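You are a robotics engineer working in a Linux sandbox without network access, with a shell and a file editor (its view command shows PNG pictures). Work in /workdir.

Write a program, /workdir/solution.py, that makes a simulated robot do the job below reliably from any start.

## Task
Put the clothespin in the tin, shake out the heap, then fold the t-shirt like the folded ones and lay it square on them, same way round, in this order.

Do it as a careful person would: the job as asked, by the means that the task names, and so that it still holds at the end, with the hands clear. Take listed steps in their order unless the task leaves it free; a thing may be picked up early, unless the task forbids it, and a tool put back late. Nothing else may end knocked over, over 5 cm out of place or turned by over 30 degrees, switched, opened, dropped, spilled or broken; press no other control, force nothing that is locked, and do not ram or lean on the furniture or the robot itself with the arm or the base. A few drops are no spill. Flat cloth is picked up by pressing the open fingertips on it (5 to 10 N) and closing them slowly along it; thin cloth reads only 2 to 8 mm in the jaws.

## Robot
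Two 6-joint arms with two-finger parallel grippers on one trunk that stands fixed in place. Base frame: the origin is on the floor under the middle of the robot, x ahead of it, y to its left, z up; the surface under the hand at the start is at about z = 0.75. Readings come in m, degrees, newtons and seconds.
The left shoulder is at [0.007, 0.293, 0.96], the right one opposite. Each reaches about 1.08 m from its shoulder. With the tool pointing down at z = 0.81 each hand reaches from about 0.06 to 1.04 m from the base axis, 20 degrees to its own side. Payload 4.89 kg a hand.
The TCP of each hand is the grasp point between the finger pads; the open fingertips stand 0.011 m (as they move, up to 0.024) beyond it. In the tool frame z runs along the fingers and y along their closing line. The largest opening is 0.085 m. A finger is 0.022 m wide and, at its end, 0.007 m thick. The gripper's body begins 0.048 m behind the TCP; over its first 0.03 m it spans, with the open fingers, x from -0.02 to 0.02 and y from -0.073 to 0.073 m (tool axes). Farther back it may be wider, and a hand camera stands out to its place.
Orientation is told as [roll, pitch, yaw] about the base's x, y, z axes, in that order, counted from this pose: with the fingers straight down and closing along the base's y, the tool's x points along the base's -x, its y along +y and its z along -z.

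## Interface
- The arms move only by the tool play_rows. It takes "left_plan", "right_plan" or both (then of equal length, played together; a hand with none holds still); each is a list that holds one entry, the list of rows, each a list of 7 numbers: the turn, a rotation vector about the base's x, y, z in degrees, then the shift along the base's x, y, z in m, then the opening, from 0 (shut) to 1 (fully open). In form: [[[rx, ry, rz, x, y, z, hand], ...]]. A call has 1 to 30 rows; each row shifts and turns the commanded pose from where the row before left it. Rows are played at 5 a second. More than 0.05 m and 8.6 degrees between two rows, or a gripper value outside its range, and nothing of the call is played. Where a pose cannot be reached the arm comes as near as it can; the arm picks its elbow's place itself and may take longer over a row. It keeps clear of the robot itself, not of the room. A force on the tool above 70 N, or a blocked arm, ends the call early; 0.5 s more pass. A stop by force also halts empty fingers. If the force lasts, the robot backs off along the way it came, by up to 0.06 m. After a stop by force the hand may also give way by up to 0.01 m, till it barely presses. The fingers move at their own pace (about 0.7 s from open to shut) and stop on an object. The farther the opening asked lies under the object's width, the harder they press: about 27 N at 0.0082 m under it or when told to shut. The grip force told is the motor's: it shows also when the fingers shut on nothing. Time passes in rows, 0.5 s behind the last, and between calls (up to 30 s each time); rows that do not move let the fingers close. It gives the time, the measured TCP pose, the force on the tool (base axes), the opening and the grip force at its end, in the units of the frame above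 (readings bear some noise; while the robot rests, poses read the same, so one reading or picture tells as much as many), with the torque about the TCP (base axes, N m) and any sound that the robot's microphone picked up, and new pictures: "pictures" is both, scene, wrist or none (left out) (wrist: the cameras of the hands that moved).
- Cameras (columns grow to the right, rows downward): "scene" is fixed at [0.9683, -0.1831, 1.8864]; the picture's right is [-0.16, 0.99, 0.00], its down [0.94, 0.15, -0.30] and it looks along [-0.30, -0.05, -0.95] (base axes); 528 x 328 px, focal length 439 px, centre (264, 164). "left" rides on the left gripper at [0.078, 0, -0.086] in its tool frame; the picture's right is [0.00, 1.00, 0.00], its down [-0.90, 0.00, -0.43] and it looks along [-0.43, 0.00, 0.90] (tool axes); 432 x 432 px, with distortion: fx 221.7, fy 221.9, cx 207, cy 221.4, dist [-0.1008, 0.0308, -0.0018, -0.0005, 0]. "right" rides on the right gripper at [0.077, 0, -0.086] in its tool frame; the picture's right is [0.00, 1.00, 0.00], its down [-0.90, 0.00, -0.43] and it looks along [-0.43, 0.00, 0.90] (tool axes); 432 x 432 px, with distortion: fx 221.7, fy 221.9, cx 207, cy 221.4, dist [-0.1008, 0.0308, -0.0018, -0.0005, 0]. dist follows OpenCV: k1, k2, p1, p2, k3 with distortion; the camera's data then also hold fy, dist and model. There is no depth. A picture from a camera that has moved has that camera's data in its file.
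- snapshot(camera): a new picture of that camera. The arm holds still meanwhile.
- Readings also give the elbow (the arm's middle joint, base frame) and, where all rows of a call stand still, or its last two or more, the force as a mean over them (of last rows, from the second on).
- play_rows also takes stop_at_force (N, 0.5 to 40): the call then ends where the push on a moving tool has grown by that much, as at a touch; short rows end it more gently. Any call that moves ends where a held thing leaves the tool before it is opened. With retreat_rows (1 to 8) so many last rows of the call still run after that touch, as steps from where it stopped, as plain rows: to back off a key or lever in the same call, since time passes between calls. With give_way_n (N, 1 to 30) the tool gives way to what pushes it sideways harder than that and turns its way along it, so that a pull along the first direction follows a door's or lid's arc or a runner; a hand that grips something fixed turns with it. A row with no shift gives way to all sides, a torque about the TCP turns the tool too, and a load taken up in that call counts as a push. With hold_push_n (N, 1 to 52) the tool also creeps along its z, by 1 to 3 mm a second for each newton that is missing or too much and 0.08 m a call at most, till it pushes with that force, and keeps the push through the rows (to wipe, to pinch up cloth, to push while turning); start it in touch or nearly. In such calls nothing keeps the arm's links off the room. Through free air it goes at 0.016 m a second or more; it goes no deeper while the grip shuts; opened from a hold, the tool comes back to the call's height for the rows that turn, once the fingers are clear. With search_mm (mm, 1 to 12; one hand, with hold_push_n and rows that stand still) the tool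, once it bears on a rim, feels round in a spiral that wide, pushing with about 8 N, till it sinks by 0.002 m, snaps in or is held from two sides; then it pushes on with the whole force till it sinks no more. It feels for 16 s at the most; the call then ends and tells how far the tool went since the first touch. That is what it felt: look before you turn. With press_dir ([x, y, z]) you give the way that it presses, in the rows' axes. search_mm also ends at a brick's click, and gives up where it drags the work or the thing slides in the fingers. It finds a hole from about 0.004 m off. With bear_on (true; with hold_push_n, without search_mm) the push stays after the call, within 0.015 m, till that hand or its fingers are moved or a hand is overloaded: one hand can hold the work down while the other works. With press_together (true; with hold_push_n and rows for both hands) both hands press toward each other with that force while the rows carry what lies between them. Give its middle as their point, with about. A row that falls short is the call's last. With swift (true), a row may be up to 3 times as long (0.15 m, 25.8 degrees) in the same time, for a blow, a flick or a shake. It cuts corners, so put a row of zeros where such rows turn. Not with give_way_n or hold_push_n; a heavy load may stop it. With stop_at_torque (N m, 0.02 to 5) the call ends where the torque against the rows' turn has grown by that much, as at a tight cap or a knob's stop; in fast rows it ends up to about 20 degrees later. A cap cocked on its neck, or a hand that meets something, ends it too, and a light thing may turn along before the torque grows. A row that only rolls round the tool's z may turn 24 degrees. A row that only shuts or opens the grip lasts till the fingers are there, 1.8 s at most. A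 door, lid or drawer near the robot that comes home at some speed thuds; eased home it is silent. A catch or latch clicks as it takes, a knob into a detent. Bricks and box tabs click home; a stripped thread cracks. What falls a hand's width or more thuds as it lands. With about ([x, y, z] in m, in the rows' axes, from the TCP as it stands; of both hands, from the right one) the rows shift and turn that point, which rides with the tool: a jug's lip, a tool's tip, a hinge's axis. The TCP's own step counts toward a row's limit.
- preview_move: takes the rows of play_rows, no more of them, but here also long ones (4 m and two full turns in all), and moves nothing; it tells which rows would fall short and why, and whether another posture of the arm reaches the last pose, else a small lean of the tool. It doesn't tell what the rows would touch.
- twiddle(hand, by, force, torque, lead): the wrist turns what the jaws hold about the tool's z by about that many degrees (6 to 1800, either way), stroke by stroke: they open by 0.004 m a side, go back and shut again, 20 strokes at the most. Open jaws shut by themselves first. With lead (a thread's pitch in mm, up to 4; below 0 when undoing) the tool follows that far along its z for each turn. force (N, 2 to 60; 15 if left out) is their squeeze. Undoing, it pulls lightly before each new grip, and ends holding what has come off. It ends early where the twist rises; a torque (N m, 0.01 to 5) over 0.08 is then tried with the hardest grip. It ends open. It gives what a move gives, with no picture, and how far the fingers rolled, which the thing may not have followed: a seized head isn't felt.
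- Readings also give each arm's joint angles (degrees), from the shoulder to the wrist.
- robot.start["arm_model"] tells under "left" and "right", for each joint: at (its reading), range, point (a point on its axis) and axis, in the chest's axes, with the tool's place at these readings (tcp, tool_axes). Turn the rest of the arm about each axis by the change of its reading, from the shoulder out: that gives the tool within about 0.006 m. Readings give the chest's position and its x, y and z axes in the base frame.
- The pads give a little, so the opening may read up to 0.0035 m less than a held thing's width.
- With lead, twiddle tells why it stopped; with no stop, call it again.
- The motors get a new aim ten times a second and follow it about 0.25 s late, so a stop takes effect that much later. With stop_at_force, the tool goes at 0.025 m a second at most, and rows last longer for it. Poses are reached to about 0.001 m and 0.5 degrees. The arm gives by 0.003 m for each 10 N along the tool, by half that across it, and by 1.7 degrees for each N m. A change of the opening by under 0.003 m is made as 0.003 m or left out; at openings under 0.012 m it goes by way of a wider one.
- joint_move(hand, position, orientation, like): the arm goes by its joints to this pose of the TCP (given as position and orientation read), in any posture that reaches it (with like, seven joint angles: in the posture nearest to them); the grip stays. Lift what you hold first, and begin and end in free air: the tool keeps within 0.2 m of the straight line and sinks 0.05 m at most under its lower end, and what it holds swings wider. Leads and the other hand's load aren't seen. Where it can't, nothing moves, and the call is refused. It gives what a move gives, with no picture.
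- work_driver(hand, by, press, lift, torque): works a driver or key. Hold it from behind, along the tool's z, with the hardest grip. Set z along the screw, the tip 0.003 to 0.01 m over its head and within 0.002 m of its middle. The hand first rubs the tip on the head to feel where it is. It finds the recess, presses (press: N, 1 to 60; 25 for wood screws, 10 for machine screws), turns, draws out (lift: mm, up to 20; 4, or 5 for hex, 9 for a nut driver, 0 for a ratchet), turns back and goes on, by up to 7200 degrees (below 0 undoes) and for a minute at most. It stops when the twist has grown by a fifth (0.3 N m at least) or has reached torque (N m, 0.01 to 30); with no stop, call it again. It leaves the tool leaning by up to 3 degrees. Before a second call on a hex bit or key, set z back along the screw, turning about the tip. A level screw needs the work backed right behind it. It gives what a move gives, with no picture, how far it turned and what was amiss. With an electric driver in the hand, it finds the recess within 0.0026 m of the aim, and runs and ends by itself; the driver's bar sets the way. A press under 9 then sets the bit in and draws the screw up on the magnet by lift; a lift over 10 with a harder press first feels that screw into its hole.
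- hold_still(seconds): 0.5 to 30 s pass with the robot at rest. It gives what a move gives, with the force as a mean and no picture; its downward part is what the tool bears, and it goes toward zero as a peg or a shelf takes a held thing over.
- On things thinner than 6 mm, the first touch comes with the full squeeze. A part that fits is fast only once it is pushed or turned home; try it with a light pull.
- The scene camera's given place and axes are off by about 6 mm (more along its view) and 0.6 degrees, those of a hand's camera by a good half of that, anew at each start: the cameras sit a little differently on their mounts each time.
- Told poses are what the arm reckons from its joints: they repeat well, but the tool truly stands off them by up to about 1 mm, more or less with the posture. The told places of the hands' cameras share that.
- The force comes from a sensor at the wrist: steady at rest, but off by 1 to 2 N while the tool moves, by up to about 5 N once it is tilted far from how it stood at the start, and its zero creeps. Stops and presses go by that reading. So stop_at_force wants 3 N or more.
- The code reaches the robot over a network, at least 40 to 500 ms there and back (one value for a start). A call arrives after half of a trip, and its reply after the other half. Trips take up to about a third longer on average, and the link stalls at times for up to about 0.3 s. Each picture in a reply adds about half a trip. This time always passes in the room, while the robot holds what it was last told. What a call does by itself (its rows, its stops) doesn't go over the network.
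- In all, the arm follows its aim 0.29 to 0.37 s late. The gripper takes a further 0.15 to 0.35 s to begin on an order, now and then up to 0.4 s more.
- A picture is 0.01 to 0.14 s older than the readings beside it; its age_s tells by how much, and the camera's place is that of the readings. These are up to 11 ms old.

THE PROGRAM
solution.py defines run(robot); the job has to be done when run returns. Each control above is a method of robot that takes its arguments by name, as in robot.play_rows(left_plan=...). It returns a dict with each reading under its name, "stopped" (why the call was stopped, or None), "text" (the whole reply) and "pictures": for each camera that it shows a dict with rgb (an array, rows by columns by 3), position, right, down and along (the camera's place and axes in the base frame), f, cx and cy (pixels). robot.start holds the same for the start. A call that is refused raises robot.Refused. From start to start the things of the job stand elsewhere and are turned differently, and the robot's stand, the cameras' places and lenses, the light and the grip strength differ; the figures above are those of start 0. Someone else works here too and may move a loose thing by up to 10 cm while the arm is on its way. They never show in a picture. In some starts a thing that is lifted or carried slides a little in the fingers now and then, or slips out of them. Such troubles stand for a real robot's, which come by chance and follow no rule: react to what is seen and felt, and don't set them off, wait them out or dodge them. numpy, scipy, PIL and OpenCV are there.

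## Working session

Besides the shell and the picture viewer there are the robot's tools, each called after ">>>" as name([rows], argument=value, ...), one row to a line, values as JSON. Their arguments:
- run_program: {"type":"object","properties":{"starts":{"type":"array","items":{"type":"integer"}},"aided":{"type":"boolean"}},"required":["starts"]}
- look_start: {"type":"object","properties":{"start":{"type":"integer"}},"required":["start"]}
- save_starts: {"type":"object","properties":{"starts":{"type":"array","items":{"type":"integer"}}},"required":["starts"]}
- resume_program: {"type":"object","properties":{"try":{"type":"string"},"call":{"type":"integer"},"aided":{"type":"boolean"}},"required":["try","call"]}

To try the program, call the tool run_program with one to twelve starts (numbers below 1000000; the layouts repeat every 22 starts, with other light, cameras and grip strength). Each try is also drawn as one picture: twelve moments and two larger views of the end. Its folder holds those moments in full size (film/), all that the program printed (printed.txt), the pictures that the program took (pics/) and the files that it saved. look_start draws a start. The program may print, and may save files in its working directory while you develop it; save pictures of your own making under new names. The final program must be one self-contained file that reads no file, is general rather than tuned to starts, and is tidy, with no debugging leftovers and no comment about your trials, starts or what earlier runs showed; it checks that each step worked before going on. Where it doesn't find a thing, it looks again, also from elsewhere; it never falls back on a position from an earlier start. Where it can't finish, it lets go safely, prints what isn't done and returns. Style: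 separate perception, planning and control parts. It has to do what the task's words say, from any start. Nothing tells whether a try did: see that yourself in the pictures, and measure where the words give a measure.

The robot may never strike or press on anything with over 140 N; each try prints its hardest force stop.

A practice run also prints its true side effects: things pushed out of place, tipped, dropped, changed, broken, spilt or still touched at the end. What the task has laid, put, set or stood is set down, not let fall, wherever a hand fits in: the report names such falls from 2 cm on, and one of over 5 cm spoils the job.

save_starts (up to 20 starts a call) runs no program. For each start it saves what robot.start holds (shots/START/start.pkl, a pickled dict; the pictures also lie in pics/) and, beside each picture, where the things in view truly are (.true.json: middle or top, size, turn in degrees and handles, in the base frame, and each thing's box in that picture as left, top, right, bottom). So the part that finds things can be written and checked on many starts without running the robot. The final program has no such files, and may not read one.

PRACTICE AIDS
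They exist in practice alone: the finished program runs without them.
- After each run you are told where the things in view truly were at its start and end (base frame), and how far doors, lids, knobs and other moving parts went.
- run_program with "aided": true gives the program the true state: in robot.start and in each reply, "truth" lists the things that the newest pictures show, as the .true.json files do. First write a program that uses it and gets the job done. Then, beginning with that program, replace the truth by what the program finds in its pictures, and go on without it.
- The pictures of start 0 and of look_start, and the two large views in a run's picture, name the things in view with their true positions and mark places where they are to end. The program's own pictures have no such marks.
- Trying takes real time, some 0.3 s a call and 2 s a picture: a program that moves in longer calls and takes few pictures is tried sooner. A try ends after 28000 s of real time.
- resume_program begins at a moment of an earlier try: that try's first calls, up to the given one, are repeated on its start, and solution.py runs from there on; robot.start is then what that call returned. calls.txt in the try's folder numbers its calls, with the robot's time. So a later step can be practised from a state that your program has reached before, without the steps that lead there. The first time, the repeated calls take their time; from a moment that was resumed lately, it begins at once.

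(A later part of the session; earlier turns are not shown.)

```bash
cd /workdir; sed -n 900,1290p work/sol.py
```

```text
        order = [("left" if side * toward(ahead)[0] > 0 else "right") for side in sides]
        for site in itertools.islice(flat_sites(floorplan, ahead), 8):
            for far in (0.47, 0.44, 0.41, 0.38):
                outward = site.angle + (0 if face_up else 180)
                tasks = [(grip, lay_route(grip, site, side * half, outward, hem_profile(far), 0.02))
                         for grip, side in zip(grips, sides)]
                yield from plan_pinches(tasks, [order], 3)


def plan_side_fold(points, body, side, half_width, floorplan):
    """What lies beyond the half width on this side of the body's axes is turned in.

    A lone hand takes the cuff first, and a little toward the hem, lest it drag the corner.
    """
    crease = Axes(body.at(0, side * half_width), body.angle + side * 90)
    flap = points[crease.local(points)[0] > 0.012]
    corner, cuff, tip = (outermost(flap, crease.angle + side * turn) for turn in (60, -15, 0))

    def at_hem(spot):
        return body.local(spot)[0] < body.local(points)[0].min() + 0.04

    def task(spot, wider=0.0, drift=0.0):
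        turns = tuple(side * turn for turn in (0, 15, -15, 30, 45 if at_hem(spot) else -30))
        point = Axes(spot, body.angle).at(0.022 * at_hem(spot), -side * 0.028)
        grip = clear_of_things(Grip(point, crease.angle, 0.028, turns), floorplan)
        return grip, fold_route(grip, Axes(crease.at(wider), crease.angle), 0.016, side * drift)

    corner_out, cuff_out = crease.local([corner, cuff])[0] > 0.04
    if corner_out and cuff_out and distance(corner, cuff) > 0.18:
        yield from plan_pinches([task(corner), task(cuff)])
        yield from plan_pinches([task(cuff, 0.004, 0.018)])
    elif corner_out and at_hem(corner):
        yield from plan_pinches([task(corner, -0.005)])
    else:
        yield from plan_pinches([task(cuff if cuff_out else tip)])


def plan_cross_fold(points, strip, length, floorplan, room=0.0):
    """The shoulders go over onto the hem, so that the chest lies on top at this length."""
    crease = Axes(strip.axes.at(strip.length / 2 - length - 0.008), strip.angle)
    s, v = strip.axes.local(points)
    edges = edges_across(s, v, [strip.length / 2 - 0.045])[::-1, 0]

    def task(side, edge):
        across = side * (min(side * edge, strip.width / 2) - 0.022)
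        top = s[abs(v - across) < 0.006].max()
        grip = Grip(strip.axes.at(top - 0.028, across), strip.angle, 0.028,
                    tuple(side * turn for turn in (0, 15, 30, 45, 60)), 0.002)
        grip = clear_of_things(grip, floorplan)
        return grip, fold_route(grip, crease, 0.022)

    return plan_pinches(list(map(task, (1, -1), edges)), count=12, room=room)


def plan_twist(packet, goal):
    """A hand and the poses in which its open fingertips turn the packet round to the goal."""
    turn = 1.04 * wrap(goal.angle - packet.angle)
    options = []
    for hand, flip, by in itertools.product(SIDE, (90, -90), (turn, turn - np.sign(turn) * 374)):
        start = unwound(hand, pose(packet.centre, 0, packet.angle + flip, gap=0.08))
        end = pose(goal.centre, 0, start[YAW] + by, gap=0.08)
        poses = np.vstack([start, straight(start, end, 6)])
        poses[1:, :2] = np.vstack([straight(start, end, 4), end, end])[:, :2]
        postures = Postures(hand, poses)
        if postures.fits.all() and (abs(np.diff(postures.roll)) < 180).all():
            cost = (abs(by) / 90 + abs(postures.roll).max() / 200
                    + 2 * distance(goal.centre, arm_base(hand)))
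            options.append((cost, hand, poses))
    if not options:
        raise Trouble("no hand can turn the folded shirt")
    return min(options, key=lambda option: option[0])[1:]


# The packet is peeled up by its fold and brushed down on the pile: (s, height, lean) of the grips.
PEEL_PROFILE = [(0.0, 0.04, 5), (0.02, 0.1, 8), (0.07, 0.18, 8), (0.1, 0.27, 8)]
STACK_PROFILE = [(0.19, 0.228, 8), (0.19, 0.2, 8), (0.12, 0.15, 8), (0.045, 0.07, 10),
                 (0, 0.02, 25)]


def plan_stacking(packet, level, pile, top, room=0.0):
    """The hands lift the packet by the corners of its fold and lay it on the pile, collar first."""
    depth = 0.035
    source = Axes(packet.axes.at(depth - packet.length / 2), packet.angle)
    target = Axes(pile.axes.at(depth - 0.007 - packet.length / 2),
                  packet.angle + wrap(pile.angle - packet.angle))

    def task(side):
        v = side * (packet.width / 2 - 0.025)
        grip = Grip(source.at(0, v), source.angle + 180, depth,
                    (0, -20 * side), level + 0.004)
        up, down = ([pose(axes.at(s, v), base + height, axes.angle + 180,
                          lean * toward(axes.angle), 0) for s, height, lean in profile]
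                    for axes, base, profile in ((source, level, PEEL_PROFILE),
                                                (target, top, STACK_PROFILE)))
        poses = np.vstack([up, straight(up[-1], down[0], 3), down[1:]])
        return grip, Route(poses, np.ones(len(poses)), 0)

    return plan_pinches([task(1), task(-1)], [("left", "right")], 12, room)


def choose_stacking(floorplan, packet, pile, top, room):
    """Where the packet and the pile should lie side by side, so that both hands reach them."""
    def suits(source, level, target, turns):
        return all(any(all(distance(move.carry[:, LEAN], 0).max() < 45 for move in moves.values())
                       for moves in plan_stacking(
                           source, level, target._replace(angle=target.angle + turn), top, room))
                   for turn in turns)

    side = np.sign(pile.axes.local(packet.centre)[1])
    ring = [0.14 * toward(angle) for angle in range(0, 360, 30)]
    cost = (floorplan.overlap(ring, 0) / 0.0005 + (distance(floorplan.xy, packet.centre) / 0.1) ** 2
            + 3 * pair_strain(Axes(floorplan.xy, pile.angle), [(-0.12, 0.07), (0, 0.07)],
                              [(-0.12, -0.07), (0, -0.07)]))
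    aside = side * pile.axes.local(floorplan.xy)[1]
    for shift, angle in itertools.product(np.arange(0, 0.45, 0.04), (pile.angle, 0)):
        drawn = pile._replace(centre=Axes(pile.centre, angle).at(0, side * shift))
        costs = {pile.angle: np.where(aside > max(shift + 0.24, 0.28), cost, np.inf)}
        turns = (6, -6) if shift else (0,)    # a pile that is pushed also turns a little
        sites = itertools.islice(cheapest(floorplan, costs), 12 * suits(drawn, top, drawn, turns))
        for _, site in sites:
            turned = packet._replace(centre=site.origin, angle=site.angle)
            if suits(turned, 0, drawn, turns):
                return turned, drawn
    raise Trouble("there is no place where both hands reach the shirt and the pile")


def plan_push(pile, goal):
    """A hand and the poses in which its open fingers push the pile by its side to the goal."""
    face = goal.angle + 90 * np.sign(goal.axes.local(2 * goal.centre - pile.centre)[1])
    way, flank = toward(face), pile.width / 2 + 0.01
    hands = sorted(SIDE, key=lambda hand: distance(pile.centre + goal.centre, 2 * arm_base(hand)))
    for hand, lean, flip in itertools.product(hands, (25, 15), (0, 180)):
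        start = unwound(hand, pose(pile.centre - (flank + 0.025) * way, 0.01, face + flip,
                                   lean * way))
        end = moved(start, goal.centre - pile.centre + 0.025 * way)
        poses = eased(hand, [moved(start, -0.02 * way, 0.1), start, *straight(start, end, 4),
                             moved(end, -0.025 * way), moved(end, -0.04 * way, 0.1)])
        if poses is not None:
            return hand, poses
    raise Trouble("no hand can push the pile")


def plan_peg(peg, tin):
    """A hand, its pose round the peg, and its pose with the peg lying along the tin."""
    options = []
    for hand, flip, lean in itertools.product(SIDE, (0, 180), (0, 10, -10, 20, -20, 30, -30)):
        yaw = unwound(hand, pose(peg.centre, 0, peg.angle + flip))[YAW]
        turn = wrap(tin.angle - yaw, 180)
        for twist in (turn, turn - np.sign(turn) * 180):
            take = pose(peg.centre, 0.003 + 0.011 * abs(np.sin(np.radians(lean))), yaw,
                        lean * toward(yaw), 0.044)
            put = pose(tin.centre, take[2] - TABLE + 0.006, yaw + twist,
                       lean * toward(yaw + twist), 0)
            path = np.vstack([take, straight(moved(take, up=0.06), moved(put, up=0.06), 4), put])
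            postures = Postures(hand, path)
            if postures.fits.all() and (abs(np.diff(postures.roll)) < 180).all():
                cost = abs(lean) / 10 + abs(twist) / 90 + distance(tin.centre, arm_base(hand))
                options.append((cost + abs(yaw) / 200, hand, take, put))
    if not options:
        raise Trouble("no hand reaches both the clothespin and the tin")
    return min(options, key=lambda option: option[0])[1:]


# ------------------------------------------------------------------------------------- control

GIVE = 0.00043    # how far a hand that presses on the table gives for each newton
FLAP = [(0.07, 0), (0.07, 0), (-0.07, 0), (-0.07, 0)] * 3 + [(0, 0)] * 5
BOUNCE = [(0, -0.09), (0, -0.09), (0, 0), (0, 0)] * 2


class Arms:
    """Plays routes on the robot and keeps track of where the hands were sent."""

    def __init__(self, robot):
        self.robot = robot
        self.reply = robot.start
        self.sent = {hand: self.measured(hand, self.opening(hand)) for hand in SIDE}
        self.barred = []    # poses to which a hand could not come down

    def opening(self, hand):
        return min(self.reply[hand + "_opening"], OPEN)

    def force(self, hand):
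        return np.array(self.reply[hand + "_force"])

    def measured(self, hand, gap):
        turn = Rotation.from_euler("xyz", self.reply[hand + "_orientation"], degrees=True)
        along = turn.apply([0, 0, -1])
        lean = toward(heading(along)) * np.degrees(np.arccos(np.clip(-along[2], -1, 1)))
        level = Rotation.from_rotvec([-lean[1], lean[0], 0], degrees=True) * turn
        tip = self.reply[hand + "_position"] + along * tip_lead(gap)
        return unwound(hand, np.r_[tip, heading(level.apply([1, 0, 0])), lean, gap])

    def view(self, hand):
        picture = self.robot.snapshot(camera=hand)["pictures"][hand]
        return View(picture, self.opening(hand))

    def rows(self, routes, step, turn):
        """Each hand's poses from where it was sent, cut into steps, and the rows between them."""
        paths = {hand: [self.sent[hand]] for hand in routes}
        for stage in zip(*routes.values()):
            changes = [abs(end - paths[hand][-1]) for hand, end in zip(routes, stage)]
            angle = max(np.linalg.norm(change[3:6]) for change in changes)
            shift = max(np.linalg.norm(change[:3]) + 0.2 * change[GAP] for change in changes)
            count = max(1, int(np.ceil(max(angle / turn, (shift + 0.0004 * angle) / step))))
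            for hand, end in zip(routes, stage):
                paths[hand].extend(straight(paths[hand][-1], end, count))
        rows = {}
        for hand, path in paths.items():
            path = np.array(path)
            tcp, turns = tool_frames(path)
            rows[hand] = np.c_[(turns[1:] * turns[:-1].inv()).as_rotvec(degrees=True),
                               np.diff(tcp, axis=0), np.clip(path[1:, GAP] / OPEN, 0, 1)]
        return paths, rows

    def shortfall(self, routes):
        """About how far the robot's own preview finds the routes out of reach, over all poses."""
        rows = self.rows(routes, 1.0, 150)[1]
        plans = {hand + "_plan": [hand_rows[:30].tolist()] for hand, hand_rows in rows.items()}
        text = self.robot.preview_move(**plans)["text"]
        misses = re.findall(r"short: row ([\d, ]+).*?short by ([\d.]+) m and ([\d.]+)", text)
        if len(misses) < text.count("fall short"):
            return np.inf
        return sum(len(numbers.split(",")) * max(float(shift), float(turn) / 500, 0.001)
                   for numbers, shift, turn in misses)

    def first_in_reach(self, plans):
        """The moves of the first plan in reach, else of one that misses by little, else None."""
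        least, nearest = 0.013, None
        for moves in plans:
            if any(distance(move.touch[:3], bar[:3]) < 0.01 and distance(move.touch, bar) < 8
                   for move in moves.values() for bar in self.barred):
                continue
            routes = {hand: [rest_pose(hand), move.hover, move.touch, move.shut, *move.carry,
                             *move.leave[-2:]] for hand, move in moves.items()}
            for hand, route in list(routes.items()):
                away = waiting_pose(OTHER[hand], moves[hand])
                routes.setdefault(OTHER[hand], [rest_pose(OTHER[hand])] + [away] * len(route[1:]))
            shortfall = self.shortfall(routes)
            if not shortfall:
                return moves
            if shortfall < least:
                least, nearest = shortfall, moves
        return nearest

    def follow(self, routes, step=0.045, turn=8.0, **options):
        """Takes the hands through their poses together; tells whether they got to the end."""
        paths, rows = self.rows(routes, step, turn)
        if step > 0.05:
            options["swift"] = True
        for first in range(0, max(map(len, rows.values())), 30):
            plans = {hand + "_plan": [r[first:first + 30].tolist()] for hand, r in rows.items()}
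            self.reply = self.robot.play_rows(**plans, pictures="none", **options)
            arrived = not self.reply["stopped"]
            for hand, path in paths.items():
                aim = path[min(first + 30, len(path) - 1)]
                now = self.measured(hand, aim[GAP])
                arrived &= distance(now[:3], aim[:3]) < 0.015
                pressing = arrived and self.force(hand)[2] > 2.5
                self.sent[hand] = aim if pressing else now
            if not arrived:
                return False
        return True

    def progress(self, routes):
        """The index of the poses that the hands are nearest to."""
        return sum(distance(np.array(route)[:, :3], self.sent[hand][:3])
                   for hand, route in routes.items()).argmin()

    def draw(self, routes, step=0.045):
        """Follows the routes to their ends, even if something slips from the fingers on the way."""
        for _ in range(4):
            if self.follow(routes, step):
                return
            if "left the tool" not in (self.reply["stopped"] or ""):
                break
            index = self.progress(routes)
            routes = {hand: route[index:] for hand, route in routes.items()}
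        raise Trouble("the hands were held up")

    def travel(self, goals):
        """Takes both empty hands through free air to their goals."""
        for _ in range(3):
            for legs in itertools.islice(plan_travel(self.sent, goals), 12):
                now, routes = dict(self.sent), {hand: [] for hand in SIDE}
                for leg in legs:
                    leg = thinned(now, leg)
                    count = max(map(len, leg.values()))
                    for hand in SIDE:
                        routes[hand].extend(leg.get(hand, [now[hand]] * count))
                        now[hand] = routes[hand][-1]
                if not self.shortfall(routes):
                    if self.follow(routes, 0.12, 22):
                        return
                    break
            else:
                self.go_home()
        raise Trouble("the hands cannot get there")

    def go_home(self):
        """Takes the arms by their joints to their rest poses, from wherever they are stuck."""
        self.follow({hand: [raised(self.sent[hand])] for hand in SIDE})
        for hand in sorted(SIDE, key=lambda hand: -SIDE[hand] * self.sent[hand][1]):
            self.reply = self.robot.joint_move(
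                hand=hand, position=rest_pose(hand)[:3].tolist(), orientation=[0, 0, 0],
                like=list(self.robot.start[hand + "_joint angles"]))
            self.sent[hand] = self.measured(hand, self.opening(hand))

    def approach(self, hand, goal):
        self.travel({hand: goal, OTHER[hand]: rest_pose(OTHER[hand], goal)})

    def look(self, target, height):
        plan = plan_look(target, height)
        if not plan:
            raise Trouble("no camera gets a view of the spot")
        hand, goal = plan
        self.travel({hand: goal, OTHER[hand]: rest_pose(OTHER[hand], target)})
        return self.view(hand)

    def feel_height(self, spot):
        """Touches down on the spot and gives its height over the table."""
        poses = np.array([pose(spot, height) for height in (0.11, 0)])
        hand = min(SIDE, key=lambda hand: (eased(hand, poses) is None,
                                           distance(spot, arm_base(hand))))
        above, below = nudged(hand, poses)
        self.approach(hand, above)
        self.follow({hand: [below]}, stop_at_force=4)
        height = self.measured(hand, OPEN)[2] - TABLE
        self.draw({hand: [above]})
        return height

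    def slide(self, hand, poses):
        """Presses the open fingertips on the cloth and takes it along through the poses."""
        self.approach(hand, moved(poses[0], up=0.08))
        self.draw({hand: [moved(poses[0], up=up) for up in (0.02, 0.008, 0.002)]})
        up = 0.002 + np.clip((self.force(hand)[2] - 10) * GIVE, -0.006, 0.015)
        self.draw({hand: moved(poses, up=up)})
        self.draw({hand: [moved(self.sent[hand], up=0.08)]})

    def push(self, hand, poses):
        """Comes down with care at the second pose, then goes through the others."""
        self.approach(hand, poses[0])
        if not self.follow({hand: poses[1:2]}, stop_at_force=6):
            raise Trouble("there is no room for the fingers beside the pile")
        self.draw({hand: poses[2:]}, 0.025)

    def holds(self, hand):
        return self.sent[hand][GAP] == 0 and self.opening(hand) > 0.0009

    def pinch(self, moves, least=0.0012, press=6.5):
        """Presses the open fingertips on the cloth, sweeps the outer one in; tells if they hold."""
        goals = {hand: move.hover for hand, move in moves.items()}
        for hand, move in moves.items():
            goals.setdefault(OTHER[hand], waiting_pose(OTHER[hand], move))
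        self.travel(goals)
        if not all(shows_edge(self.view(hand), move.grip) for hand, move in moves.items()):
            return False
        empty = dict(moves)
        for attempt in range(3):
            inward = {hand: -0.004 * attempt * toward(move.grip.heading)
                      for hand, move in empty.items()}
            descents = {hand: [moved(move.touch, inward[hand], up) for up in (0.015, 0.005, 0)]
                        for hand, move in empty.items()}
            if not self.follow(descents):
                highest = max(empty, key=lambda hand: self.sent[hand][2] - empty[hand].touch[2])
                self.barred.append(empty[highest].touch)
                break
            routes = {}
            for hand, move in empty.items():
                up = np.clip((self.force(hand)[2] - press - 2 * attempt) * GIVE, -0.004, 0.01)
                routes[hand] = straight(moved(move.touch, inward[hand], up),
                                        moved(move.shut, inward[hand], up + 0.001), 3)
            self.draw(routes)
            empty = {hand: move for hand, move in empty.items()
                     if self.opening(hand) < (0.0012 if attempt else least)}
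            if not empty:
                return True
            self.draw({hand: [moved(move.touch, inward[hand], up) for up in (0.008, 0.02)]
                       for hand, move in empty.items()})
        self.let_go()
        return False

    def carry(self, routes, step=0.04):
        if not self.follow(routes, step) or not all(map(self.holds, routes)):
            raise Trouble("the load slipped or the hands were held up")

    def lay(self, moves, step, last_return):
        """Carries the pinched cloth and lets go of it; tells whether it went all the way.

        If it slips no later than at the pose of the last return, it is laid back instead.
        """
```

```bash
cd /workdir; sed -n 1290,1680p work/sol.py
```

```text
        """
        routes = {hand: move.carry for hand, move in moves.items()}
        if not self.follow(routes, step):
            index = self.progress(routes)
            if index <= last_return and not all(map(self.holds, moves)):
                self.draw({hand: way_back(hand, moves[hand], index) for hand in moves}, step)
                return False
            self.draw({hand: route[index:] for hand, route in routes.items()}, step)
        self.draw({hand: move.leave for hand, move in moves.items()})
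        return True

    def pull_taut(self):
        """Parts the hands till the cloth between them pulls, then eases off; gives the span."""
        way = toward(heading(self.sent["left"] - self.sent["right"]))
        more = (0.52 - distance(self.sent["left"][:2], self.sent["right"][:2])) / 2
        self.follow({hand: [moved(self.sent[hand], SIDE[hand] * more * way)] for hand in SIDE},
                    stop_at_force=3)
        self.draw({hand: [moved(self.sent[hand], -SIDE[hand] * 0.01 * way)] for hand in SIDE})
        return distance(self.sent["left"][:2], self.sent["right"][:2])

    def shake(self, strokes):
        """Shakes the hanging cloth; the strokes are (forward, upward) from where the hands are."""
        way = toward(heading(self.sent["left"] - self.sent["right"]) - 90)
        self.follow({hand: nudged(hand, [moved(self.sent[hand], s * way, up) for s, up in strokes])
                     for hand in SIDE}, 0.145, 22)

    def let_go(self):
        """Sets down whatever the hands hold and lifts them clear."""
        full = list(filter(self.holds, SIDE))
        if full:
            self.follow({hand: [moved(self.sent[hand], up=TABLE + 0.015 - self.sent[hand][2])]
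                         for hand in full}, stop_at_force=6)
        self.follow({hand: [moved(self.sent[hand], up=0.003, gap=0.04)] * 2
                     + [raised(self.sent[hand], 0.04)] for hand in SIDE})


# ----------------------------------------------------------------------------------------- job

class Job:
    LOOKOUTS = [(0.6, 0.0), (0.6, -0.45), (0.6, 0.45), (0.4, -0.3), (0.4, 0.6), (0.85, -0.3),
                (0.85, 0.3), (0.7, -0.75), (0.7, 0.75), (0.4, 0.1)]

    def __init__(self, robot):
        self.arms = Arms(robot)
        self.views = [View(picture, self.arms.opening(camera) if camera in SIDE else None)
                      for camera, picture in robot.start["pictures"].items()]
        self.pile = self.pile_home = self.pile_top = self.floorplan = None
        self.shirt_at = self.collar = None
        self.hangs, self.neat = [], False

    def locate(self, name, finder, height, near=None, colour=None):
        """Finds a thing and measures it from above; gives what was found and that view."""
        def middle(found):
            return found.centre if isinstance(found, Box) else found.mean(0)

        def sightings():
            if near is not None:
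                yield near
            recent = self.views[:-7:-1]
            lookouts = ([self.look(np.array(spot), 0.55)] for spot in self.LOOKOUTS)
            for views in itertools.chain([recent], lookouts):
                for view in views:
                    found = finder(view, view.middle(), 0.7)
                    if found is not None:
                        yield middle(found)
                for view in views if colour else ():
                    yield from (spot for spot in glimpses(view, *colour)
                                if all(distance(spot, other) > 0.1 for other in tried))

        tried = []
        for spot in sightings():
            tried.append(spot)
            for rise in (0, 0.1):
                if not plan_look(spot, height + rise):
                    break
                view = self.look(spot, height + rise)
                found = finder(view, spot, 0.42)
                if found is not None and (rise or distance(middle(found), spot) < 0.08):
                    return found, view
                spot = spot if found is None else middle(found)
        raise Trouble(name + " is nowhere to be seen")

    def look(self, spot, height):
        self.views.append(self.arms.look(spot, height))
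        return self.views[-1]

    def see_peg(self, near=None):
        return self.locate("the clothespin", find_peg, 0.33, near)[0]

    def see_tin(self, near=None):
        return self.locate("the tin", find_tin, 0.33, near, (Chart.tin, 0.003))

    def see_pile(self, near=None):
        return self.locate("the pile", find_pile, 0.38, near, (Chart.pile, 0.012))[0]

    def see_shirt(self, height=0.52, level=0.002):
        points, view = self.locate("the t-shirt", functools.partial(find_shirt, height=level),
                                   height, self.shirt_at, (Chart.shirt, 0.01))
        self.shirt_at = points.mean(0)
        return points, view

    def attempt(self, step, tries):
        """Repeats a step till it gives a result; after trouble the hands let go first."""
        reason = "it does not work out"
        for _ in range(tries):
            try:
                result = step()
                if result:
                    return result
            except (Trouble, ValueError, self.arms.robot.Refused) as trouble:
                print("trouble:", trouble)  # dbg
                reason = trouble
                self.arms.let_go()
        raise Trouble(reason)

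    def pick_peg(self, tin):
        """Grips the clothespin; gives the hand, its pose there and its pose in the tin."""
        arms, peg = self.arms, self.see_peg()
        for _ in range(4):
            hand, take, put = plan_peg(peg, tin)
            arms.approach(hand, moved(take, up=0.09, gap=OPEN))
            expected, close_up = peg.centre, find_peg(arms.view(hand), peg.centre, 0.2)
            peg = close_up or self.see_peg(expected)
            if distance(peg.centre, expected) < 0.015:
                break
        else:
            raise Trouble("the clothespin does not stay in its place")
        take[:2] = peg.centre
        if not close_up:
            arms.approach(hand, moved(take, up=0.09, gap=OPEN))
        if tin.beyond(peg.centre) < 0.04:    # the fingers open only below the tin's rim
            arms.follow({hand: [moved(take, up=up, gap=0) for up in (0.08, 0.055)]})
            arms.follow({hand: [moved(take, up=0.02, gap=0)]}, stop_at_force=3)
            arms.follow({hand: [moved(arms.sent[hand], up=0.002, gap=take[GAP])] * 3})
        else:
            arms.follow({hand: [moved(take, up=0.022)]})
        arms.follow({hand: [take]}, stop_at_force=6)
        higher = max(arms.sent[hand][2] - take[2], 0)
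        take, put = moved(take, up=higher, gap=0), moved(put, up=higher)
        arms.follow({hand: [take]})
        if not 0.01 < arms.opening(hand) < 0.025:
            raise Trouble("the fingers missed the clothespin")
        return hand, take, put

    def put_peg_in_tin(self):
        """Carries the clothespin just over the tin's rim, so that it could not fall far."""
        arms = self.arms
        tin, view = self.see_tin()
        if shows_peg_in(view, tin) and not shows_peg_on_rim(view, tin):
            return True
        hand, take, put = self.pick_peg(tin)
        lifted = moved(take, up=0.052)
        arms.carry({hand: [lifted, moved(put, up=0.046)]})
        if not shows_tin_at(arms.view(hand), tin):
            arms.carry({hand: nudged(hand, [moved(put, up=0.25)])})
            tin = find_tin(arms.view(hand), tin.centre, 0.25)
            if tin is None:
                arms.carry({hand: [lifted]})
                raise Trouble("the tin is no longer where it was")
            put[:2] = tin.centre
            put[YAW] += wrap(tin.angle - put[YAW], 180)
            arms.carry({hand: [moved(put, up=0.046)]})
        arms.follow({hand: [moved(put, up=-0.002)]}, stop_at_force=5)
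        arms.follow({hand: [moved(arms.sent[hand], gap=0.032)]})
        arms.follow({hand: [moved(put, up=0.08, gap=0.032)]})
        tin, view = self.see_tin(tin.centre)
        return shows_peg_in(view, tin)

    def survey(self):
        """Measures the pile and maps the free table between it and the heap."""
        first = len(self.views)
        self.pile = self.see_pile()
        self.pile_top = self.arms.feel_height(self.pile.centre)
        print("pile", self.pile, self.pile_top)  # dbg
        self.see_shirt(0.45)
        between = self.shirt_at + np.outer((0.6, 0.3), self.pile.centre - self.shirt_at)
        for spot in (*between + (0.2, 0), between.mean(0)):
            self.look(spot, 0.5)
        self.floorplan = Floorplan(self.views[first:], between.mean(0))
        return True

    def hang_and_lay(self, moves, strokes):
        """Lifts the pinched cloth, shakes it out and draws it down on the table."""
        arms = self.arms
        arms.draw({hand: move.carry[:HANG + 1] for hand, move in moves.items()}, 0.04)
        left, right = (moves[hand].carry[-1, :2] for hand in SIDE)
        taut = 0
        if all(map(arms.holds, SIDE)):
            taut = arms.pull_taut() - distance(left, right)
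        if all(map(arms.holds, SIDE)):
            arms.shake(strokes)

        def parted(hand, poses, wider):
            shift = np.multiply.outer(toward(heading(left - right)), SIDE[hand] * wider / 2)
            return nudged(hand, poses + np.pad(shift.T, ((0, 0), (0, 5))))

        lays = {hand: move.carry[HANG + 1:] for hand, move in moves.items()}
        wider = np.full(len(lays["left"]), taut if all(map(arms.holds, SIDE)) else -0.1)
        wider[-1] = min(wider[-1], 0.03)
        self.shirt_at = np.mean([lay[[-3, -1], :2] for lay in lays.values()], (0, 1))
        arms.draw({hand: parted(hand, lay, wider) for hand, lay in lays.items()}, 0.048)
        arms.draw({hand: parted(hand, move.leave, wider[-1:]) for hand, move in moves.items()})

    def move_cloth(self, plans, **pinch):
        """Makes the first of the moves that is in reach; tells whether the cloth came along."""
        moves = self.arms.first_in_reach(plans)
        if not moves:
            raise Trouble("the hands do not reach the cloth")
        return self.arms.pinch(moves, **pinch) and self.arms.lay(moves, 0.035, 2)

    def open_out(self):
        """Gives the box of the shirt's body if it lies flat on its face; else works toward that."""
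        points, view = self.see_shirt(level=self.level() + 0.002)
        if (self.pile.beyond(points) < 0).mean() > 0.1:
            self.move_cloth(plan_take_off(points, self.pile, self.pile_top, self.floorplan))
            return None
        found = find_hem(points)
        print("area", area(points), "hem", found and found[0])  # dbg
        if found and (self.hangs[-1:] != ["hem"] or area(points) > 0.112):
            hem, *corners = found
            body = fit_box(points, hem.angle, (0.08, 0.52))
            face_up = area(points) > 0.112 and find_print(view, points) is not None
            again = self.hangs.count("hem")
            print("body", body, area(points) / body.length / body.width, face_up)  # dbg
            if not face_up and lies_flat(points, body, max(0.99 - 0.01 * again, 0.95)):
                return body
            kind, strokes = "hem", FLAP + BOUNCE if again % 2 else BOUNCE
            plans = plan_hang_by_hem(hem, corners, face_up, self.floorplan)
        else:
            ends, again = far_ends(points), self.hangs.count("ends")
            if again >= 2:
                ends[again % 2] = third_end(points, ends)
            kind, strokes = "ends", FLAP
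            plans = plan_hang_by_ends(points, ends, self.floorplan)
        moves = self.arms.first_in_reach(plans)
        if not moves:
            self.move_cloth(plan_tug(points, self.floorplan))
        elif self.arms.pinch(moves, 0.0018):
            self.hangs.append(kind)
            self.hang_and_lay(moves, strokes)
        return None

    def fold_side(self, body, side):
        """Tells whether this side is turned in with its sleeve; else works toward that."""
        points, _ = self.see_shirt(level=0.008)
        half_width = self.pile.width / 2 - 0.003
        bulge = np.percentile(side * body.axes.local(points)[1], 99.7) - half_width
        print("bulge", bulge)  # dbg
        if bulge < 0.013:
            return True
        self.move_cloth(plan_side_fold(points, body.axes, side, half_width, self.floorplan))
        return False

    def fold_across(self, body):
        """Turns the shoulders over onto the hem; tells whether they came along."""
        points, _ = self.see_shirt(level=0.008)
        strip = fit_box(points, body.angle)
        print("strip", strip, area(points) / strip.length / strip.width)  # dbg
        if abs(strip.width + 0.01 - self.pile.width) > 0.035 or strip.length < body.length - 0.04:
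            raise Trouble("the sides are not folded straight")
        plans = plan_cross_fold(points, strip, self.pile.length + 0.012, self.floorplan)
        folded = self.move_cloth(plans, least=0.0015, press=8.5)
        if folded:
            self.shirt_at, self.collar = strip.axes.at(-0.12), strip.angle + 180
        return folded

    def fold(self):
        body = self.attempt(self.open_out, 8)
        self.hangs = []
        for side in (1, -1):
            self.attempt(functools.partial(self.fold_side, body, side), 7)
        self.attempt(functools.partial(self.fold_across, body), 4)

    def level(self):
        """The height of what the shirt lies on."""
        return self.pile_top if self.pile.beyond(self.shirt_at) < 0 else 0.0

    def see_packet(self):
        """The box of the folded shirt, which has to lie chest up and fit to be lifted."""
        points, view = self.see_shirt(0.4, self.level() + 0.018)
        chest, self.neat = find_print(view, points), False
        if chest is not None:
            packet = fit_packet(points, chest, self.collar)
            flaw = untidiness(points, packet, self.pile)
            print("packet", packet, area(points) / packet.length / packet.width, np.percentile(packet.beyond(points), 99.9), flaw)  # dbg
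            if flaw < 1.7:
                self.neat = flaw < 1.3
                return packet
        raise Trouble("the t-shirt is not folded neatly")

    def shift_pile(self, goal):
        """Pushes the pile to the goal, with the shirt if that lies on it, and finds it again."""
        self.pile_home = self.pile_home or self.pile
        loaded, offset = self.level() > 0, self.pile.centre - self.shirt_at
        self.arms.push(*plan_push(self.pile, goal))
        if loaded:
            self.shirt_at = goal.centre
            self.see_shirt(0.4, self.pile_top + 0.018)
            self.pile = self.pile._replace(centre=self.shirt_at + offset)
        else:
            self.pile = self.see_pile(goal.centre)

    def restore_pile(self):
        """Pushes the pile back if it was drawn nearer; tells whether it is in its place."""
        def away():
            return self.pile_home and distance(self.pile.centre, self.pile_home.centre) > 0.028

        if away():
            self.shift_pile(self.pile_home)
        return not away()

    def line_up(self):
        """Turns the packet and draws the pile nearer till both hands can stack; gives the moves."""
        for room in (0.008, 0.008, 0.016, 0.024, 0.024):
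            packet = self.see_packet()
            pile = self.pile = self.see_pile(self.pile.centre)
            print("pile", pile)  # dbg
            if abs(wrap(packet.angle - pile.angle)) < 15:
                moves = self.arms.first_in_reach(plan_stacking(packet, 0, pile, self.pile_top))
                if moves:
                    return moves
            turned, drawn = choose_stacking(self.floorplan, packet, pile, self.pile_top, room)
            if misfit(packet, turned) > 0.015:
                self.shirt_at, self.collar = turned.centre, turned.angle
                self.arms.slide(*plan_twist(packet, turned))
            if misfit(pile, drawn) > 0.015:
                self.shift_pile(drawn)
        raise Trouble("the hands do not reach both the t-shirt and the pile")

    def transfer(self, moves):
        """Lifts the packet onto the pile; tells whether it got there."""
        arms = self.arms
        arrived = arms.pinch(moves, 0.003) and arms.lay(moves, 0.03, len(PEEL_PROFILE) + 1)
        if arrived:
            self.shirt_at = self.pile.centre
        return arrived

    def stack(self):
        """Lays the packet on the pile, and lifts it again if it is neat but does not lie square."""
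        if not self.level() and not self.transfer(self.line_up()):
            raise Trouble("the fingers do not keep hold of the folded t-shirt")
        for lifts_left in (2, 1, 0):
            packet = self.see_packet()
            print("misfit", misfit(packet, self.pile))  # dbg
            if not (self.neat and self.level()):
                break
            if misfit(packet, self.pile) < (0.023 if lifts_left else 0.026):
                return True
            plans = plan_stacking(packet, self.pile_top, self.pile, self.pile_top)
            moves = lifts_left and self.arms.first_in_reach(plans)
            if moves:
                self.transfer(moves)
        raise Trouble("the t-shirt does not lie neatly on the pile")

    def fold_and_stack(self):
        self.restore_pile()
        if not self.neat:
            self.fold()
        return self.attempt(self.stack, 3)

    def withdraw(self):
        self.arms.travel({hand: rest_pose(hand) for hand in SIDE})
        return True


def run(robot):
    job = Job(robot)

    def done(name, step, tries):
        try:
            return job.attempt(step, tries)
        except (Trouble, robot.Refused) as trouble:
            print(f"Not done: {name} ({trouble}).")
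            return False

    shirt = "shaking out, folding and stacking the t-shirt"
    if not done("putting the clothespin in the tin", job.put_peg_in_tin, 6):
        print(f"Not done: {shirt}.")
    elif done(shirt, job.survey, 3):
        done(shirt, job.fold_and_stack, 3)
        done("pushing the pile back to its place", job.restore_pile, 3)
    done("taking the hands clear", job.withdraw, 2)
```

```bash
cd /workdir; cat work/contact.py; cat work/harness.py | head -80; cat work/exp.py | head -120; cat work/ed.py
```

```text
import sys,glob,re,numpy as np; sys.path.insert(0,'/workdir/work')
from sol import *
class A(Arms):
    def __init__(s): pass
rows=[]
for f in sorted(sum((glob.glob('/workdir/runs/%s*/log.txt'%a) for a in sys.argv[1:]),[])):
    for l in open(f):
        m=re.findall(r'([LR]) (\[[^]]*\]) (\[[^]]*\]) F(\[[^]]*\]) o([\d.]+)',l)
        if len(m)!=2 or not l.startswith('#'): continue
        a=A(); a.reply={}; P={}
        for (h,p,o,F,g),hand in zip(m,SIDE):
            a.reply.update({hand+'_position':np.array(eval(p)),hand+'_orientation':eval(o),hand+'_force':eval(F)}); P[hand]=a.measured(hand,min(float(g),OPEN))
        fl,fr=a.force('left'),a.force('right'); ps=[Postures(h,P[h][None]) for h in SIDE]; c=clearances(*ps)[0]
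        (A1,ra),(B1,rb)=ps[0].balls,ps[1].balls; D=distance(A1[0][:,None],B1[0][None])-ra[:,None]-rb; ij=np.unravel_index(D.argmin(),D.shape)
        opp=min(np.linalg.norm(fl),np.linalg.norm(fr))>4 and np.linalg.norm(fl+fr)<0.5*np.linalg.norm(fl-fr) and 'taut' not in l
        rows.append((c,opp,f.split('/')[-2],l[:200].strip(),ij))
for c,opp,d,l,ij in sorted(rows,key=lambda r:r[0]):
    if opp or c<0.006: print('%.3f'%c,'HIT' if opp else '   ',tuple(map(int,ij)),d[:3],d[9:],re.sub(r' \d+\.\d w\d+ n\d+','',l)[:175])
import sys, time, os, traceback, builtins, re, shutil
import numpy as np
import sol
np.set_printoptions(suppress=True,precision=3,linewidth=200)
def log(*a):
    with open('log.txt','a') as f: builtins.print(*a,file=f)
def start_no():
    m=re.search(r'start(\d+)',os.getcwd()); return int(m.group(1)) if m else -1
CAP=[270]
class Cap(BaseException): pass
class Proxy:
    def __init__(s,r): s._r=r; s._n=0; s.start=r.start; s.Refused=r.Refused; s._t0=time.time(); s.truth={}; s._seen={}
    def __getattr__(s,name):
        f=getattr(s._r,name)
        def call(**kw):
            t=time.time(); s._n+=1
            if s._n>CAP[0]: raise Cap()
            who='<'.join(fr.name for fr in traceback.extract_stack()[::-1][1:5] if fr.name not in('follow','<genexpr>','<lambda>','attempt','sightings'))
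            try: r=f(**kw)
            except s.Refused as e: log('#%d REFUSED'%s._n,who,e); raise
            if name=='play_rows':
                hs=[h for h in('left','right') if h+'_plan' in kw]
                log('#%d %.1f w%.0f n%d'%(s._n,r['t'],time.time()-t,len(kw[hs[0]+'_plan'][0])),who,*['%s %s %s F%s o%.4f'%(h[0].upper(),np.round(r[h+'_position'],3).tolist(),np.round(r[h+'_orientation']).astype(int).tolist(),r[h+'_force'],r[h+'_opening']) for h in hs],'STOP '+r['stopped'] if r['stopped'] else '')
                for l in r['text'].split('\n'):
                    if (':' not in l[:28] or 'reach' in l or l.startswith('sound')) and 'allow a turn' not in l and l.strip(): log('      >',l[:230])
            elif name=='preview_move': log('#%d preview w%.1f'%(s._n,time.time()-t),r['text'][:600].replace('\n',' | '))
            else: log('#%d'%s._n,name,kw,who)
            for x in r.get('truth') or []:
                k=x['name']
                if k=='folded t-shirt' and x['centre'][2]<0.77: k='lower'
                s.truth[k]=x
                if k=='blue t-shirt': d=(x['own_corners'],'neck',x['neck'],'open',x['lies_open'],'top',x['top_z'],'box',x['corners'])
                elif k in('clothespin','tin','folded t-shirt','lower'): d=(x['centre'],x['yaw'])
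                else: continue
                if s._seen.get(k)!=d: s._seen[k]=d; log('      T',k,*d)
            return r
        return call
def launch(robot,fn):
    shutil.copy('/workdir/work/sol.py','sol_copy.txt'); sol.print=lambda *a: log('  *',*a)
    p=Proxy(robot); log(time.ctime())
    try:
        for k,v in eval(open('/workdir/work/variants.txt').read()).get(start_no(),{}).items(): setattr(sol,k,v); log('  * set',k,v)
    except FileNotFoundError: pass
    try: fn(p)
    except Cap: log('  * CAPPED')
    except Exception: log(traceback.format_exc())
    log('END',time.ctime(),'wall %.0f'%(time.time()-p._t0))
import sol, numpy as np, os, json, fcntl, cv2
from sol import *
def take():
    with open('/workdir/work/queue.txt','r+') as f:
        fcntl.flock(f,fcntl.LOCK_EX); L=f.read().strip().split('\n'); f.seek(0); f.truncate(); f.write('\n'.join(L[1:])+'\n')
    return L[0]
shots=[]
def keep(im): shots.append(cv2.resize(im[:,:,::-1],(432,432))); cv2.imwrite('shots.png',np.hstack(shots))
def snap(arms,cam): keep(arms.robot.snapshot(camera=cam)['pictures'][cam]['rgb'])
def watch(arms,target,z,frm,hand='left'):
    opts=[]
    for a in range(-60,61,10):
      for lean in(80,70,60,50):
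        for d in(0.25,0.3,0.2,0.36):
          for yo in(0,180,90,-90):
            way=toward(frm+a); xy=target+d*way
            p=pose(xy,z-TABLE+d/np.tan(np.radians(lean)),unwound(hand,xy,frm+a+yo),-way*lean,OPEN)
            opts.append((abs(a)/30+(80-lean)/20+abs(d-0.25)*10+abs(yo)/200,p))
    for c,p in sorted(opts,key=lambda o:o[0]):
        if not Postures(hand,p[None]).fits[0]: continue
        r=plan_leg(arms.sent,{hand:p})
        if r: arms.follow(thinned(arms.sent,r),0.12,22); return
def j141(job):
    job.pile=Box(np.array([0.502,-0.068]),6,0.212,0.175); job.pile_top=0.040; job.shirt_at=np.array([0.542,0.273])
    return Box(np.array([0.542,0.273]),190.7,0.218,0.195)
def st(job,packet,**k):
    for n,v in k.items(): setattr(sol,n,v)
    job.stack(packet,Axes(packet.centre,packet.angle).at(-0.09))
    for v in job.views[-3:]: keep(v.picture['rgb'])
def run(robot):
    line=take(); sol.print('variant',line); job=Job(robot); arms=job.arms
    eval(line)
def st2(job,packet,pile,**k):
    for n,v in k.items(): setattr(sol,n,v)
    job.move_cloth(plan_stacking(packet,pile,job.pile_top),0.03)
    job.shirt_at=pile.centre; job.see_packet(pile.angle,job.pile_top); keep(job.views[-1].picture['rgb'])
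def k141(job):
    j141(job); return Box(np.array([0.641,0.29]),9.04,0.221,0.191), Box(np.array([0.501,-0.068]),5.94,0.214,0.177)
def press_slide(job,hand,a,b,top,yaw,force=10,step=0.045):
    arms=job.arms
    poses=np.array([pose(a,top,yaw,gap=0.08),pose(b,top,yaw,gap=0.08)])
    arms.travel({hand: moved(poses[0], up=0.08),OTHER[hand]: rest_pose(OTHER[hand], poses[0])})
    arms.follow({hand: [moved(poses[0], up=up) for up in (0.02, 0.008, 0.002)]})
    up = 0.002 + np.clip((arms.force(hand)[2] - force) * GIVE, -0.012, 0.015)
    arms.follow({hand: moved(poses, up=up)},step)
    arms.follow({hand: [moved(arms.sent[hand], up=0.08)]})
def push(job,hand,box,way,dist,step=0.03,half=None):
    arms=job.arms; w=toward(way); half=half or box.width/2+0.007
    yaw=unwound(hand,box.centre,way+180)      # camera behind
    if abs(wrap(yaw))>120: yaw=unwound(hand,box.centre,way)
    a=pose(box.centre-(half+0.011+0.02)*w,0.008,yaw,10*w,gap=OPEN); b=moved(a,(dist+0.02)*w)
    a,b=nudged(hand,[a,b])
    arms.travel({hand: moved(a, up=0.1),OTHER[hand]: rest_pose(OTHER[hand], a)})
    arms.follow({hand:[moved(a,up=0.03),a]}); arms.follow({hand:[b]},step); arms.follow({hand:[moved(b,-0.02*w),moved(b,-0.02*w,0.1)]})
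def pilemove(job,mode):
    pile=job.see_pile(); sol.print('pile',pile); keep(job.views[-1].picture['rgb'])
    for sg in (1,-1):
        if mode=='press': press_slide(job,'right',pile.centre,pile.centre+sg*np.array([0.0,0.25]),0.042,0)
        else: push(job,'right',pile,pile.angle+sg*90,0.25)
        pile=job.see_pile(pile.centre+sg*np.array([0,0.25])); sol.print('pile',pile); keep(job.views[-1].picture['rgb'])
def base(job,pile,at,top=0.041):
    job.pile=Box(np.array(pile[:2]),pile[2],0.229,0.191); job.pile_top=top; job.shirt_at=np.array(at)
def cross(job,angle,arc=0.75,step=0.035,shape=1.0,lean=30,cap=1):
    def fr(grip,crease,landing):
        radius, along = crease.local(grip.point)
        shares = np.linspace(0, 1, 7)[1:]
        poses = [pose(crease.at(radius * np.cos(np.pi * t), along),
                  0.004 + (landing - 0.004) * t + min(cap,arc * radius * np.sin(np.pi * t**shape)),
                  grip.heading, lean * t * toward(crease.angle), 0) for t in shares]
        return Route(np.array(poses), 1 - 2 * shares)
    sol.fold_route=fr
    points,_=job.see_shirt(level=0.008); strip=fit_box(points,angle); sol.print('strip',strip)
    moves=job.arms.first_in_reach(plan_cross_fold(points,strip,0.233))
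    job.arms.pinch(moves)
    job.arms.draw({h:m.carry for h,m in moves.items()},step)
    job.arms.draw({h:m.leave for h,m in moves.items()})
    job.shirt_at=strip.axes.at(-0.12); job.see_packet()
def pegonly(job): sol.print("result",job.attempt(job.put_peg_in_tin,3))
def beside(job,gap,ang=0):
    arms=job.arms; tin,_=job.see_tin(); hand,take,put=job.pick_peg(tin)
    side=np.sign(tin.axes.local(take[:2])[1]); w=side*toward(tin.angle+90)
    put=moved(put,w*(tin.width/2+0.04),-0.006); put[YAW]+=ang
    arms.carry({hand:[moved(take,up=0.052,gap=0),moved(put,up=0.052),put]})
    arms.follow({hand:[moved(put,gap=0.03),moved(put,up=0.04,gap=0.03)]})
    arms.slide(hand,np.array([moved(put,-s*w,0.013,0) for s in (0,0.04-0.0085-gap)]))
    pegonly(job)
def shifted(job,d):
    orig=job.see_tin; n=[0]
    def st(near=None):
        t,v=orig(near); n[0]+=1
        return (t._replace(centre=t.centre+d) if n[0]==1 else t),v
    job.see_tin=st; pegonly(job)
def dropat(job,s,v,ang=0):
    arms=job.arms; tin,_=job.see_tin(); hand,take,put=job.pick_peg(tin)
    a=tin.axes; ls,lv=a.local(take[:2]); p=moved(put,up=0.046); p[:2]=a.at(np.sign(ls)*s,np.sign(lv)*v); p[YAW]+=ang
    arms.carry({hand:[moved(take,up=0.052,gap=0),p]})
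    arms.follow({hand:[moved(p,gap=0.03)]*2}); arms.let_go()
    pegonly(job)
def shifted(job,d):
    orig=job.pick_peg; 
    def pp(tin):
        h,t,p=orig(tin); p[:2]+=d; return h,t,p
    job.pick_peg=pp; o=sol.shows_tin_at
    sol.shows_tin_at=lambda v,t:(sol.print('at',o(v,t),o(v,t._replace(centre=t.centre+d))),o(v,t._replace(centre=t.centre+d)))[1]
    pegonly(job)

import fp
def f306(job):
    base(job,(0.447,0.005,7.9),(0.576,0.369),0.04); job.floorplan=fp.load('054_start306')[0]
    points,_=job.see_shirt(); return fit_box(points,21.4,(0.08,0.52)),points
def top(job,c):
    from geo import ortho
    im=ortho(job.views[-1].picture,c,0.28,0.0013,0.758); keep(np.clip(im*(200/np.percentile(im,90)),0,255).astype(np.uint8))
def one(job,start,order,over=0.0,sides=(1,-1),mid=0.0,landing=0.016,pull={}):
    box,points=start(job); body=box.axes; hw=0.0905
    for side in sides:
        crease=Axes(body.at(0,side*hw),body.angle+side*90)
        inward,up=-toward(crease.angle),toward(body.angle)
        for which in order:
            flap=points[crease.local(points)[0]>0.012]
class Ed:
    def __init__(s,p='/workdir/work/sol.py'): s.p=p; s.s=open(p).read()
    def rep(s,a,b,n=1):
        assert s.s.count(a)>=1 and (n==0 or s.s.count(a)==n),(a,s.s.count(a))
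        s.s=s.s.replace(a,b)
    def between(s,a,b,new):
        assert s.s.count(a)==1,(a,s.s.count(a))
        i=s.s.index(a); j=s.s.index(b,i) if b else len(s.s); s.s=s.s[:i]+new+s.s[j:]
    def save(s): open(s.p,'w').write(s.s)
```

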